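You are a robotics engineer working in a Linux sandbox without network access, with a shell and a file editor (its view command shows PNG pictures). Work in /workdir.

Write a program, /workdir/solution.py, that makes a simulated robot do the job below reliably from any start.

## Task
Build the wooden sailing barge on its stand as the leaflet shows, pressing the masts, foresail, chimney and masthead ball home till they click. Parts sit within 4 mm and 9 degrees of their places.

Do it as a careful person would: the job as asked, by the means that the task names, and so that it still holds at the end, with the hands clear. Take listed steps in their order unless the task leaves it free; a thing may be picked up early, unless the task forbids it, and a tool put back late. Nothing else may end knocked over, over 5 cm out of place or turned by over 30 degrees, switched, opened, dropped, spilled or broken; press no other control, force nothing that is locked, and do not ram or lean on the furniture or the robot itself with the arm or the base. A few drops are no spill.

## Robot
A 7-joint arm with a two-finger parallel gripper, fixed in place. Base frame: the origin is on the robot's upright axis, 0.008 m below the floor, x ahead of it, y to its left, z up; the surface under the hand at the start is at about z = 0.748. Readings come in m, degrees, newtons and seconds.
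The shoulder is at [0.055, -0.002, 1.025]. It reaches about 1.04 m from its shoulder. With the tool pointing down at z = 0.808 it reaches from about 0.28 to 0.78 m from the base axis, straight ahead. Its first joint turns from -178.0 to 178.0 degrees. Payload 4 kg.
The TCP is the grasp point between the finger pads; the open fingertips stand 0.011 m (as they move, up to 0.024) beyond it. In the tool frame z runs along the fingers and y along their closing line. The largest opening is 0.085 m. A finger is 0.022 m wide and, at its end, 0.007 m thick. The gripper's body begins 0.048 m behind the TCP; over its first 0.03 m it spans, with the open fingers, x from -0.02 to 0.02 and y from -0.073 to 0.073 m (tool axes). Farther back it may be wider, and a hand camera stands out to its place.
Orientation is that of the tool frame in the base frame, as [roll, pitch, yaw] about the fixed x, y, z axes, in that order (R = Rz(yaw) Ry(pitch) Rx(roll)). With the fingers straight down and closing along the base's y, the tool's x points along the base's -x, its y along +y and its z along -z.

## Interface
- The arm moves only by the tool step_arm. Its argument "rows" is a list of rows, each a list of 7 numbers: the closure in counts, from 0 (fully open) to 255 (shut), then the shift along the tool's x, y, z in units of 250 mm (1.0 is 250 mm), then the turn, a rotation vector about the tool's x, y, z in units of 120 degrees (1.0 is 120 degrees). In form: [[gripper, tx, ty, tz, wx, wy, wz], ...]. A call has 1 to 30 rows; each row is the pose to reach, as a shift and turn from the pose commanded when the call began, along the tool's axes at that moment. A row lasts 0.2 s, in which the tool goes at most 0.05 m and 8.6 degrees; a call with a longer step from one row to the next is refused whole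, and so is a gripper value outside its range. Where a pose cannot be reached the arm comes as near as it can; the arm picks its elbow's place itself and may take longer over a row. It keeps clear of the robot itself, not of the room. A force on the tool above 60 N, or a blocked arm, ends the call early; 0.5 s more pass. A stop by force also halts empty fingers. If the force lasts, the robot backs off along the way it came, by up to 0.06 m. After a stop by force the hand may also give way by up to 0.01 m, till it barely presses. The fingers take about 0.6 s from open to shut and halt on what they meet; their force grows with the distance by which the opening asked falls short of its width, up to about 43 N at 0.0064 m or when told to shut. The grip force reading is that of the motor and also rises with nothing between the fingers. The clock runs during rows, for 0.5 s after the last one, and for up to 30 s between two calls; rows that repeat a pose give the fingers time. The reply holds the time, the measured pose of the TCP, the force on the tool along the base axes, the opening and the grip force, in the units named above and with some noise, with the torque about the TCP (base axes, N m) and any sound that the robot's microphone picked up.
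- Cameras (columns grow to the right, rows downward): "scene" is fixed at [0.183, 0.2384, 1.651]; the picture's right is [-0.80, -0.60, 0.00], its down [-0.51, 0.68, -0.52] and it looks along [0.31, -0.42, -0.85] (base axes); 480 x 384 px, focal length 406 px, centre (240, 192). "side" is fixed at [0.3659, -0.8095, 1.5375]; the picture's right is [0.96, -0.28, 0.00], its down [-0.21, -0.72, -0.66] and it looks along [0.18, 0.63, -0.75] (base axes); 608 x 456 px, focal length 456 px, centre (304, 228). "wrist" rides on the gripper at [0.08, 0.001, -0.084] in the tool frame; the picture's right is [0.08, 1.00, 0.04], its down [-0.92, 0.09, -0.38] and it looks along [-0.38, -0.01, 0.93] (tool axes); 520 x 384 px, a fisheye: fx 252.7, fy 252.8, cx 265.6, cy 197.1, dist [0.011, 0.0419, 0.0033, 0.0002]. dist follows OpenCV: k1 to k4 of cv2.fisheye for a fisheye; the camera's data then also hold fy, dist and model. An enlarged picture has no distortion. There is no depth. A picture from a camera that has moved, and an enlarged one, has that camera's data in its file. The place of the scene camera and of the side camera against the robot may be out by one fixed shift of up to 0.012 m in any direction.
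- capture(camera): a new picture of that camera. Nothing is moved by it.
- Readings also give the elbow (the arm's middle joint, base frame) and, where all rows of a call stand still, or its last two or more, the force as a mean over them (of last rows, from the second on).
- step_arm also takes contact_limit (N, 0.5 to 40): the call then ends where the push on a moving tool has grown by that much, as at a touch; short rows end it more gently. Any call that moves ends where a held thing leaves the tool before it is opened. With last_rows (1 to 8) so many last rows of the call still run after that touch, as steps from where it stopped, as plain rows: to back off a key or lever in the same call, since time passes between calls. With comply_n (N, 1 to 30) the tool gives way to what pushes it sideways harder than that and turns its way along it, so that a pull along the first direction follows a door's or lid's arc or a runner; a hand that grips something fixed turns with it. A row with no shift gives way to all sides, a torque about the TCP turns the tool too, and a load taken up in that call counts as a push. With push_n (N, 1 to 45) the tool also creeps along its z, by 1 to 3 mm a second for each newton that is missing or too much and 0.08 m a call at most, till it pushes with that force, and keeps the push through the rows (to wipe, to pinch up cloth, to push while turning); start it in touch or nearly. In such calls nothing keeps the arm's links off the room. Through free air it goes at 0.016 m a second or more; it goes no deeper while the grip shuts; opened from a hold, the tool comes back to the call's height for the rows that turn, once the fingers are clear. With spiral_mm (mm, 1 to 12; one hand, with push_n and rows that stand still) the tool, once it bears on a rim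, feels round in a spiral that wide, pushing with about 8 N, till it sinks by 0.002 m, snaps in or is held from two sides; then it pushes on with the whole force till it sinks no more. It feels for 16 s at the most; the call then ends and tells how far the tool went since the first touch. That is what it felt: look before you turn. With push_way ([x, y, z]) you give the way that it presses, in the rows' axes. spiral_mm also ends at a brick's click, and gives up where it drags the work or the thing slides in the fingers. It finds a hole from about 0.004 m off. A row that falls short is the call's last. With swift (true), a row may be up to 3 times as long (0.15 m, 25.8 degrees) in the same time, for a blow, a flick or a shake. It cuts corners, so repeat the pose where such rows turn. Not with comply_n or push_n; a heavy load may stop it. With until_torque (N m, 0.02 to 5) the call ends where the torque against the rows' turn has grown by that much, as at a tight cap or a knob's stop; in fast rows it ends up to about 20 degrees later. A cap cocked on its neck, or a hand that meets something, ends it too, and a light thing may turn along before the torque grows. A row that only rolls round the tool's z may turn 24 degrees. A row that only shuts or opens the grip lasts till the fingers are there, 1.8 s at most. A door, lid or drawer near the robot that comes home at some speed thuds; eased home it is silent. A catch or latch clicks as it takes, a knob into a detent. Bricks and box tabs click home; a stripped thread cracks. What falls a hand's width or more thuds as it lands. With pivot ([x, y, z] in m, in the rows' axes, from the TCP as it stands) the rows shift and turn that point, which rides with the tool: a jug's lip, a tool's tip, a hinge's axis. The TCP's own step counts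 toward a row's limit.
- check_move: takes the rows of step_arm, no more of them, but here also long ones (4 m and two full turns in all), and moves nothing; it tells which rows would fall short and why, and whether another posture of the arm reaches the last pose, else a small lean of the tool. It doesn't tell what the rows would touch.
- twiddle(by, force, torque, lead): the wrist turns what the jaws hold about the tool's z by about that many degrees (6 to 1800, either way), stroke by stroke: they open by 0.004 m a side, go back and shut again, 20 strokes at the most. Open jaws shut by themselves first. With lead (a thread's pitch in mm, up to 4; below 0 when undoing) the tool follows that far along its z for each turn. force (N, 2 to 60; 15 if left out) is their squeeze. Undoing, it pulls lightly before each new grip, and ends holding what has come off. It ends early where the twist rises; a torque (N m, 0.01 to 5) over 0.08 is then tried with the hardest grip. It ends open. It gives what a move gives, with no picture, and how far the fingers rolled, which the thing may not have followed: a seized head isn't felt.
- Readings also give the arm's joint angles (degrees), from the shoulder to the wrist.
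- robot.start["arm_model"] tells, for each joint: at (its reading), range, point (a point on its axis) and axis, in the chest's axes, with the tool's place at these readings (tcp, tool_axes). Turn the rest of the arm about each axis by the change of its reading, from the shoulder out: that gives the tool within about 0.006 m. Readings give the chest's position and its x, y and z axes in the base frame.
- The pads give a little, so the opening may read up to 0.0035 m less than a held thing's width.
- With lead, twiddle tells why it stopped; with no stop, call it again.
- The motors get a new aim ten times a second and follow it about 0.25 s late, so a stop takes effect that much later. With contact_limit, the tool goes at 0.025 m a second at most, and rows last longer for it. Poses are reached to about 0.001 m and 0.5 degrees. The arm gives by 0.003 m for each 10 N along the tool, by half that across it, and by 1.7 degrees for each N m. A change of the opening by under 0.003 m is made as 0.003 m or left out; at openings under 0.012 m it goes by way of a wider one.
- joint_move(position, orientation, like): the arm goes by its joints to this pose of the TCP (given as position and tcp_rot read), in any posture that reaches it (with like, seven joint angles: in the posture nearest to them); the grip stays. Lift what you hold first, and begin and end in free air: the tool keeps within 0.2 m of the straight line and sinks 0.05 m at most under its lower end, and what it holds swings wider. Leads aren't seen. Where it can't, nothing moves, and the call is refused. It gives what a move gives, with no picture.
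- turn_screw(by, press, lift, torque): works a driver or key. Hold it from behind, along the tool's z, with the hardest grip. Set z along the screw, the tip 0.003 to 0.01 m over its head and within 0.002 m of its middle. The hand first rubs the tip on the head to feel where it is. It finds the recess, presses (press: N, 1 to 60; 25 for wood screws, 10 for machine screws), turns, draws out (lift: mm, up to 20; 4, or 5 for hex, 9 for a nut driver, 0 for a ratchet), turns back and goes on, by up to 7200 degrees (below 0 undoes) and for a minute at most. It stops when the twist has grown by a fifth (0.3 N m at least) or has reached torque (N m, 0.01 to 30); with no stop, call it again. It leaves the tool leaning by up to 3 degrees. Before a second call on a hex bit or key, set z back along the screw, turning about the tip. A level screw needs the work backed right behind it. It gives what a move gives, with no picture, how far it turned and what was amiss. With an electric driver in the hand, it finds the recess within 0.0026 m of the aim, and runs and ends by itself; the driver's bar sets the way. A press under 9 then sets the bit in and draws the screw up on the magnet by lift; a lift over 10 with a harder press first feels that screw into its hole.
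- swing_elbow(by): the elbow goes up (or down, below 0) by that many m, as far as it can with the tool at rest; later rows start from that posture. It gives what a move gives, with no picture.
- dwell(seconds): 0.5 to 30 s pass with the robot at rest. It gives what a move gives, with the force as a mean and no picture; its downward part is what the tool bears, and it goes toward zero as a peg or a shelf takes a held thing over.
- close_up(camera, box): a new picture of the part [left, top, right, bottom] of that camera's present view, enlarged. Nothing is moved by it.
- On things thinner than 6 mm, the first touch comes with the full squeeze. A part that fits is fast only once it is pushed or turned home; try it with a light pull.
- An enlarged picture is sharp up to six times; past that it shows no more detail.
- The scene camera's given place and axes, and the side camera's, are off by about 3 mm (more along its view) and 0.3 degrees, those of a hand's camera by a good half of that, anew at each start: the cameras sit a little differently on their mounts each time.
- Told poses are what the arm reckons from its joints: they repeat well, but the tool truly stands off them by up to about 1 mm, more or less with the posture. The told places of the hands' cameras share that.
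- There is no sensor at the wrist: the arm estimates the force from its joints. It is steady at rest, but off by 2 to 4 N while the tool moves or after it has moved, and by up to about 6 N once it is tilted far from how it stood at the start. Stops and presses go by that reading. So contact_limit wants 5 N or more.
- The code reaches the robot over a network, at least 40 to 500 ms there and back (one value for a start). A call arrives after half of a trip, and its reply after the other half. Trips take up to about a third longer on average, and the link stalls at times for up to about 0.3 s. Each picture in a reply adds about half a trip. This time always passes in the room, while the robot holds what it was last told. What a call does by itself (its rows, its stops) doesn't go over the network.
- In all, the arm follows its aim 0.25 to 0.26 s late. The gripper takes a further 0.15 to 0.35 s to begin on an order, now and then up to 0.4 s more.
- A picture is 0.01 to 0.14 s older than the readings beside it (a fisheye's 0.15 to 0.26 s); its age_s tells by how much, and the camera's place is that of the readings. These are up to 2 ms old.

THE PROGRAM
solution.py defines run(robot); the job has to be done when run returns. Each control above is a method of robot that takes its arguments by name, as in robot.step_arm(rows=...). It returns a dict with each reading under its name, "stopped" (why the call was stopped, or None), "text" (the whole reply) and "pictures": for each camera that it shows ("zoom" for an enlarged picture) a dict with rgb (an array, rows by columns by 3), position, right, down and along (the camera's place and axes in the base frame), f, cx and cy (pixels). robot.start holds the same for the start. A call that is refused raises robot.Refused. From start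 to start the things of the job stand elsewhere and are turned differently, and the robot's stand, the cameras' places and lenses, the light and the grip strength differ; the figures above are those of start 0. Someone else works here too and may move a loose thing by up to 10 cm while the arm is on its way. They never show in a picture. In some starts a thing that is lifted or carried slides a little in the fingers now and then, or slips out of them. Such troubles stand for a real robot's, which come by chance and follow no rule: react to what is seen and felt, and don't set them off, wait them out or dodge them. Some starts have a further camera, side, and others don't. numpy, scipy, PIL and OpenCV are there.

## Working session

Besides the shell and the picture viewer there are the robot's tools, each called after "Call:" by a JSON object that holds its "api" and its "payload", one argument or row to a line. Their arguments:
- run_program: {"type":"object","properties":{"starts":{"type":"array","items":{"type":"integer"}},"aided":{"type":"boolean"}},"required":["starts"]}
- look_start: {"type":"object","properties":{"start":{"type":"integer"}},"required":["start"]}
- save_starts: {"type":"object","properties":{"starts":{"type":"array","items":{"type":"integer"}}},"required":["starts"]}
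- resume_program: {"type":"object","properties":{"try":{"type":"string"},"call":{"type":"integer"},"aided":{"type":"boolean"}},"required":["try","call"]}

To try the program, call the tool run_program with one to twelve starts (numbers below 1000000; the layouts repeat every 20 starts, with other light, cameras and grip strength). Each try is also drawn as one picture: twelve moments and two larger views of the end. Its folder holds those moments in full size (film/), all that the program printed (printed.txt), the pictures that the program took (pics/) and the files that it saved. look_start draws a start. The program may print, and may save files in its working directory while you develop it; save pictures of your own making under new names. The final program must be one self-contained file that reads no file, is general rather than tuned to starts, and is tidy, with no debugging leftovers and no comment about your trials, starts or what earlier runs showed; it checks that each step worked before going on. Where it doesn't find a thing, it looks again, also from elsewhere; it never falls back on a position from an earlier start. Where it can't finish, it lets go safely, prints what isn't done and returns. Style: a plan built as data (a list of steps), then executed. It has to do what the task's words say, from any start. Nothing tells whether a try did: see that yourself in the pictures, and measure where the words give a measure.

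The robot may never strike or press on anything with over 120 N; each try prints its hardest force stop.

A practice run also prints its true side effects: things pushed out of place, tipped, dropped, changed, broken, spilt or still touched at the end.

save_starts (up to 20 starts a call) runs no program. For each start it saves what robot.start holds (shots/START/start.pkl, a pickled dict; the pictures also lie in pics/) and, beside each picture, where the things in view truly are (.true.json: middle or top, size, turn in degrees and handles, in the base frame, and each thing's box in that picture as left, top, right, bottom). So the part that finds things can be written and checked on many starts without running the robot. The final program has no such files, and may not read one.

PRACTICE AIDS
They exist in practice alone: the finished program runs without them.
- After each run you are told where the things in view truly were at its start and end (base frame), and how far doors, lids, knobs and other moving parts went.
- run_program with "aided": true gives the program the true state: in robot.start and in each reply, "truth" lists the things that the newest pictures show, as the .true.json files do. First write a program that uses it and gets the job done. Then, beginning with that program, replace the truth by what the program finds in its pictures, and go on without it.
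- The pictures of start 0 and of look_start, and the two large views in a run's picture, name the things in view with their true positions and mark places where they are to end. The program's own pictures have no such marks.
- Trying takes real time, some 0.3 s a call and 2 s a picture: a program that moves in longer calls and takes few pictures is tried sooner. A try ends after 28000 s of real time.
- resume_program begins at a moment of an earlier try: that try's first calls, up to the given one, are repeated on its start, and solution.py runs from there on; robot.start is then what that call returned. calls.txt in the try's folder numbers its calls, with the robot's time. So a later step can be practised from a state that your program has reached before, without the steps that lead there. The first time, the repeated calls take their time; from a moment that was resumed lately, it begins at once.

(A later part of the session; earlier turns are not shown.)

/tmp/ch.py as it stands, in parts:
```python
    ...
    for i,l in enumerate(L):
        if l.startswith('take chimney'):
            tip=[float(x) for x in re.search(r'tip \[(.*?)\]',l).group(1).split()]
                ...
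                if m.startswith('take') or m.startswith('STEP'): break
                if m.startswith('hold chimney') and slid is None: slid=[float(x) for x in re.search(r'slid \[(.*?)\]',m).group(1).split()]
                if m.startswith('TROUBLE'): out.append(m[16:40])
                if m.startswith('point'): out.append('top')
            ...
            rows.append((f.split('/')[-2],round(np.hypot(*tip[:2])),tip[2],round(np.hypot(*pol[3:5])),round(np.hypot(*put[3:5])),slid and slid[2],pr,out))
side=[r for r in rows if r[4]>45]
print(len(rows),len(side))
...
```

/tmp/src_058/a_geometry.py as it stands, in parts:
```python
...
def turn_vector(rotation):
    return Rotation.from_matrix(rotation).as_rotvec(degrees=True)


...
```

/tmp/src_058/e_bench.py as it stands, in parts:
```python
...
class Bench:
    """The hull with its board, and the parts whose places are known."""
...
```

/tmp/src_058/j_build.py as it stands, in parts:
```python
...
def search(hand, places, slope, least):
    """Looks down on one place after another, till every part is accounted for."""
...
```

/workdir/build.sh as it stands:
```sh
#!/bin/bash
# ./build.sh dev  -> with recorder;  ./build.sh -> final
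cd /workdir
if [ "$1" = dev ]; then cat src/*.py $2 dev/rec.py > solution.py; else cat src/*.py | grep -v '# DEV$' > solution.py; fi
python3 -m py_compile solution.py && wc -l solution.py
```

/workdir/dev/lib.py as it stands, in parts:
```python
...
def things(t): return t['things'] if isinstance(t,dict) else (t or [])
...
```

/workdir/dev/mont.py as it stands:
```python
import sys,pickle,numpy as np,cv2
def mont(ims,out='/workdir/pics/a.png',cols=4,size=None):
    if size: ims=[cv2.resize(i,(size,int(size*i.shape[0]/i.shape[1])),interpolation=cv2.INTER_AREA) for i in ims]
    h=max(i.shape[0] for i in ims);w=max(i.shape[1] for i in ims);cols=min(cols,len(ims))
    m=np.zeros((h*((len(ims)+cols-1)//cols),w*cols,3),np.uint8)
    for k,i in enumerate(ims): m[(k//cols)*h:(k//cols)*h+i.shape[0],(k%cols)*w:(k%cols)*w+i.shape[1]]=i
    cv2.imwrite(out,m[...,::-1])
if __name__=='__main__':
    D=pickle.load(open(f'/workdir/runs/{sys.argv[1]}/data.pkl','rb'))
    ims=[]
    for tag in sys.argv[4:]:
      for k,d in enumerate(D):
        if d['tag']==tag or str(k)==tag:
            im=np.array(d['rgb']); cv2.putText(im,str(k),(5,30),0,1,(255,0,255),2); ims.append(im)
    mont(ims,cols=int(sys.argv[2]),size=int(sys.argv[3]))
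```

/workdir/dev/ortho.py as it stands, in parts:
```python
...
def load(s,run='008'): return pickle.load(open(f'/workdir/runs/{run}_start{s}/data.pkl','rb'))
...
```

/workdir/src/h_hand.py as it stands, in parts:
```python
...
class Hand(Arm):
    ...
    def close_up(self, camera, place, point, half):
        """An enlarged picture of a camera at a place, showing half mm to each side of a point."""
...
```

```bash
cd /workdir && sed -e 's/take chimney/take masthead ball/; s/hold chimney/hold masthead ball/; s/m\[16:40\]/m[22:46]/; s/if r\[4\]>45/if r[4]>-1/' /tmp/ch.py > /tmp/ba.py; python3 /tmp/ba.py | cut -c1-220 | head -24; grep -h 'insert chimney' runs/05*/log.txt | sed 's/.*\[//; s/\]//' | awk '{printf "%s ", $3}' | tr ' ' '\n' | sort -n | tr '\n' ' '; echo; cat dev/resume.py | head -40
```

```text
84 84
Counter({(0, 0): 17, (7, 15): 17, (0, 7): 12, (6, 15): 11, (0, 8): 7, (8, 15): 3, (3, 7): 2, (3, 50): 2, (7, 4): 1, (1, 43): 1, (8, 11): 1, (7, 16): 1, (7, 17): 1, (2, 7): 1, (8, 6): 1, (1, 7): 1, (5, 6): 1, (2, 13): 1, 
slid z [-5.05  -0.801  0.06   0.507  1.43 ]
Counter({20: 20, 11: 17, 25: 15, 15: 13, 31: 11, 0: 4, 45: 3, 38: 1})
('042_start122', 0, 3.0, 0, 0, 0.36, 31, ['ins', 'top'])
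('042_start133', 7, 5.0, 15, 15, -0.06, 20, ['ins', 'top'])
('047_start151', 7, 5.0, 15, 15, None, 0, ['it slipped out of the fi'])
('047_start152', 0, 3.0, 0, 0, 0.08, 25, ['ins', 'top'])
('049_start148', 6, 5.0, 15, 15, 1.43, 25, ['ins', 'top'])
('052_start193', 7, 5.0, 15, 15, None, 0, ['the fingers did not clos', 'it is no longer where it'])
('052_start194', 6, 5.0, 15, 15, 0.25, 20, ['ins', 'top'])
('053_start192', 0, 3.0, 0, 0, -1.15, 20, ['ins', 'top'])
('053_start199', 3, 4.0, 7, 7, 0.92, 31, ['ins', 'top'])
('054_start206', 1, 4.0, 7, 8, -5.05, 25, ['ins', 'top'])
('054_start208', 6, 5.0, 15, 15, -0.2, 25, ['ins', 'top'])
('054_start214', 6, 5.0, 15, 15, -0.22, 0, ['it slipped out of the fi'])
('054_start214', 3, 0.0, 50, 52, -0.07, 45, ['ins', 'ins', 'it did not stay on its s', 'it did not stay on its s', 'it did not stay on its s', 'it did not stay on its s', 'it did not stay on its s', 'it did not stay on i
('055_start214', 5, 15.0, 6, 97, -0.14, 0, ['the hull is not where it', 'the hull is not where it', 'the hull is not where it', 'the hull is not where it', 'the hull is not where it', 'the hull is not where it', 'the hul
('058_start212', 0, 3.0, 0, 0, 0.28, 31, ['ins', 'top'])
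('058_start219', 3, 4.0, 8, 7, 0.29, 25, ['ins', 'top'])
('058_start220', 7, 5.0, 15, 15, 0.51, 15, ['ins', 'top'])
[(-1.2, 31), (-1.1, 15), (-0.5, 11), (-0.5, 11), (-0.5, 31), (-0.4, 15), (-0.3, 15), (-0.3, 15), (-0.3, 20), (-0.3, 25), (-0.3, 38), (-0.3, 45), (-0.3, 45), (-0.2, 20), (-0.1, 11)]
0.6 0.63 0.75 0.89 0.96 1.05 1.08 1.1 1.12 1.15 1.16 1.16 1.17 1.26 1.26 1.3 1.34 1.36 1.41 1.42 1.42 1.43 1.47 1.49 1.5 1.51 1.57 1.64 1.64 1.67 1.78 1.83 1.84 1.86 1.89 1.91 1.94 2.03 2.22 2.23 2.26 2.83 2.98 3.31 3.56 3.79 3.91 
# resume.py run call closure < body  -> /tmp/extra.py : run(robot) with hand, bench, part of the last SHOW restored
exec(open('/workdir/dev/lib.py').read())
import base64,zlib,textwrap
h,b,p,S,rec=state(sys.argv[1],int(sys.argv[2]))
st=dict(rec[0][2]); st['pictures']={k:dict(pic(v),rgb=np.zeros_like(pic(v)['rgb'])) for k,v in st['pictures'].items()}
sm=None
if WATCH:
    n=min(WATCH); sm=WATCH[n][0]@inverse(camera_pose(rec[n][2]['pictures']['zoom']))
blob=base64.b64encode(zlib.compress(pickle.dumps((st,b.board.pose,b.hull.pose,b.scale,h.mount,sm,[(q.name,q.pose,q.seated) for q in b.parts],b.parts.index(p)))))
open('/tmp/extra.py','w').write('''

def run(robot):
    import pickle,zlib,base64
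    st,B,H,k,m,sm,parts,i=pickle.loads(zlib.decompress(base64.b64decode(%r)))
    now=robot.start; robot.start=st; hand=Hand(robot); hand.note(now); hand.aim=hand.tool; hand.closure=%s
    hand.mount,hand.scene_mount=m,sm; bench=hand.bench=Bench(B,k); bench.hull.pose=H
    for n,P,seated in parts:
        bench.parts.append(Thing(n,bench.shapes[n],P,1.))
        if seated: bench.parts[-1].seated_by=min((s for s in PLAN if s.part==n),key=lambda s:apart(bench.seat(s),P)[0])
    part=bench.parts[i]; step=[s for s in PLAN if s.part==part.name][0]; DEVINIT(hand)
'''%(blob,sys.argv[3])+textwrap.indent(sys.stdin.read(),'    '))
```

```bash
cd /workdir && cat > solution.py <<'E'
def run(robot):
    print(robot.start["text"][:600])
    robot.close_up(camera="wrist", box=[205,215,325,335])
    import numpy as np
    p=robot.capture(camera="scene")["pictures"]["scene"]
    d=np.array(robot.start["position"])-p["position"]
    u=p["cx"]+p["f"]*(d@p["right"])/(d@p["along"]); v=p["cy"]+p["f"]*(d@p["down"])/(d@p["along"])
    robot.close_up(camera="scene", box=[u-30,v-25,u+30,v+25])
E
```

```text
(no output)
```

Call:
{"api": "resume_program", "payload": {
  "try": "060_start245",
  "call": 413
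}}

```text
start 245: the program ran to its end; ended at 761 s after 3 calls; force stops 0; side effects: barge chimney is still touched; picture: runs/061_start245/film.png
truly, at the start (base frame, m): rudder middle [0.57, 0.086, 0.77], turned 114.0 degrees; leeboard middle [0.494, 0.097, 0.753], turned 43.0 degrees; leeboard middle [0.656, -0.365, 0.757], turned 29.0 degrees; deck cabin middle [0.533, 0.251, 0.76], turned 0.0 degrees; long hatch cover middle [0.393, -0.182, 0.754], turned 83.0 degrees; toy barrel middle [0.63, -0.005, 0.76], turned 50.0 degrees; toy barrel middle [0.494, -0.065, 0.751], turned 98.0 degrees; toy barrel middle [0.456, -0.122, 0.751], turned 122.0 degrees; toy barrel middle [0.531, -0.36, 0.751], turned -9.0 degrees; short hatch cover middle [0.541, -0.182, 0.762], turned 15.0 degrees; lifebuoy middle [0.6, -0.211, 0.754], turned -155.0 degrees; windlass middle [0.584, -0.462, 0.75], turned -113.0 degrees; topsail middle [0.696, 0.134, 0.762], turned 40.0 degrees; stove chimney middle [0.475, 0.196, 0.747], turned 0.0 degrees; small mast middle [0.764, 0.183, 0.799], turned -84.0 degrees; main mast middle [0.82, -0.325, 0.832], turned -84.0 degrees
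truly, at the end (base frame, m): rudder middle [0.7, 0.078, 0.791], turned -84.0 degrees; leeboard middle [0.676, -0.076, 0.791], turned -84.0 degrees; leeboard middle [0.758, -0.067, 0.791], turned -84.0 degrees; deck cabin middle [0.709, -0.003, 0.813], turned -84.0 degrees; long hatch cover middle [0.717, -0.073, 0.811], turned -84.0 degrees; toy barrel middle [0.718, -0.084, 0.824], turned -35.0 degrees; toy barrel middle [0.72, -0.106, 0.824], turned 34.0 degrees; toy barrel middle [0.713, -0.04, 0.824], turned -178.0 degrees; toy barrel middle [0.716, -0.062, 0.824], turned 81.0 degrees; short hatch cover middle [0.727, -0.169, 0.811], turned 96.0 degrees; lifebuoy middle [0.728, -0.169, 0.818], turned 125.0 degrees; windlass middle [0.731, -0.204, 0.807], turned -83.0 degrees; topsail middle [0.421, -0.328, 0.754], turned 45.0 degrees; stove chimney middle [0.71, -0.003, 0.832], turned 49.0 degrees; small mast middle [0.765, 0.183, 0.799], turned -84.0 degrees; main mast middle [0.82, -0.325, 0.832], turned -84.0 degrees
t: 760.1
position: [0.7005, 0.0208, 0.8437]
tcp_rot: [173.7, -77.8, -62.5]
force: [-3.6, -1.6, 14.9]
mean force: [-3.61, -1.62, 14.83]
torque: [-0.41, -0.12, 0.34]
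opening: 0.0152
gripper_force: 69.7
joint angles: [56.0, 89.1, 67.1, 66.4, 8.4, 58.5, -105.4]
elbow: [0.303, 0.344, 1.025]
joints allow a turn about the tool's z of: [100.0, -310.0]
chest position: [-0.0005, 0.0, 1.0249]
chest axes: [[1.0, 0.0, 0.0004], [0.0, 1.0, 0.0], [-0.0004, 0.0, 1.0]]
```

Call:
{"api": "resume_program", "payload": {
  "try": "059_start245",
  "call": 437
}}

```text
start 245: the program ran to its end; ended at 881 s after 3 calls; force stops 0; side effects: barge chimney is still touched; picture: runs/062_start245/film.png
truly, at the start (base frame, m): rudder middle [0.57, 0.086, 0.77], turned 114.0 degrees; leeboard middle [0.494, 0.097, 0.753], turned 43.0 degrees; leeboard middle [0.656, -0.365, 0.757], turned 29.0 degrees; deck cabin middle [0.533, 0.251, 0.76], turned 0.0 degrees; long hatch cover middle [0.393, -0.182, 0.754], turned 83.0 degrees; toy barrel middle [0.63, -0.005, 0.76], turned 50.0 degrees; toy barrel middle [0.494, -0.065, 0.751], turned 98.0 degrees; toy barrel middle [0.456, -0.122, 0.751], turned 122.0 degrees; toy barrel middle [0.531, -0.36, 0.751], turned -9.0 degrees; short hatch cover middle [0.541, -0.182, 0.762], turned 15.0 degrees; lifebuoy middle [0.6, -0.211, 0.754], turned -155.0 degrees; windlass middle [0.584, -0.462, 0.75], turned -113.0 degrees; topsail middle [0.696, 0.134, 0.762], turned 40.0 degrees; stove chimney middle [0.475, 0.196, 0.747], turned 0.0 degrees; small mast middle [0.764, 0.183, 0.799], turned -84.0 degrees; main mast middle [0.82, -0.325, 0.832], turned -84.0 degrees
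truly, at the end (base frame, m): rudder middle [0.7, 0.078, 0.791], turned -84.0 degrees; leeboard middle [0.676, -0.076, 0.791], turned -84.0 degrees; leeboard middle [0.758, -0.067, 0.791], turned -84.0 degrees; deck cabin middle [0.709, -0.003, 0.813], turned -84.0 degrees; long hatch cover middle [0.718, -0.073, 0.811], turned -84.0 degrees; toy barrel middle [0.719, -0.084, 0.824], turned -16.0 degrees; toy barrel middle [0.714, -0.04, 0.824], turned -177.0 degrees; toy barrel middle [0.721, -0.106, 0.824], turned 139.0 degrees; toy barrel middle [0.716, -0.062, 0.824], turned 44.0 degrees; short hatch cover middle [0.728, -0.169, 0.811], turned 96.0 degrees; lifebuoy middle [0.728, -0.169, 0.818], turned -28.0 degrees; windlass middle [0.732, -0.204, 0.807], turned -83.0 degrees; topsail middle [0.425, -0.325, 0.754], turned 45.0 degrees; stove chimney middle [0.665, 0.109, 0.756], turned -141.0 degrees; small mast middle [0.765, 0.183, 0.799], turned -84.0 degrees; main mast middle [0.82, -0.325, 0.832], turned -84.0 degrees
t: 880.4
position: [0.6696, 0.1039, 0.7878]
tcp_rot: [-179.3, -3.7, -50.1]
force: [-0.3, -0.5, 7.9]
mean force: [-0.53, -1.03, 4.47]
torque: [0.02, -0.09, -0.01]
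opening: 0.0
gripper_force: 59.7
joint angles: [3.8, 55.7, -15.0, 68.3, 18.6, 55.9, -72.7]
elbow: [0.406, 0.018, 1.263]
joints allow a turn about the tool's z of: [140.0, -270.0]
chest position: [-0.0004, 0.0, 1.0249]
chest axes: [[1.0, 0.0, 0.0002], [0.0, 1.0, 0.0], [-0.0002, 0.0, 1.0]]
```

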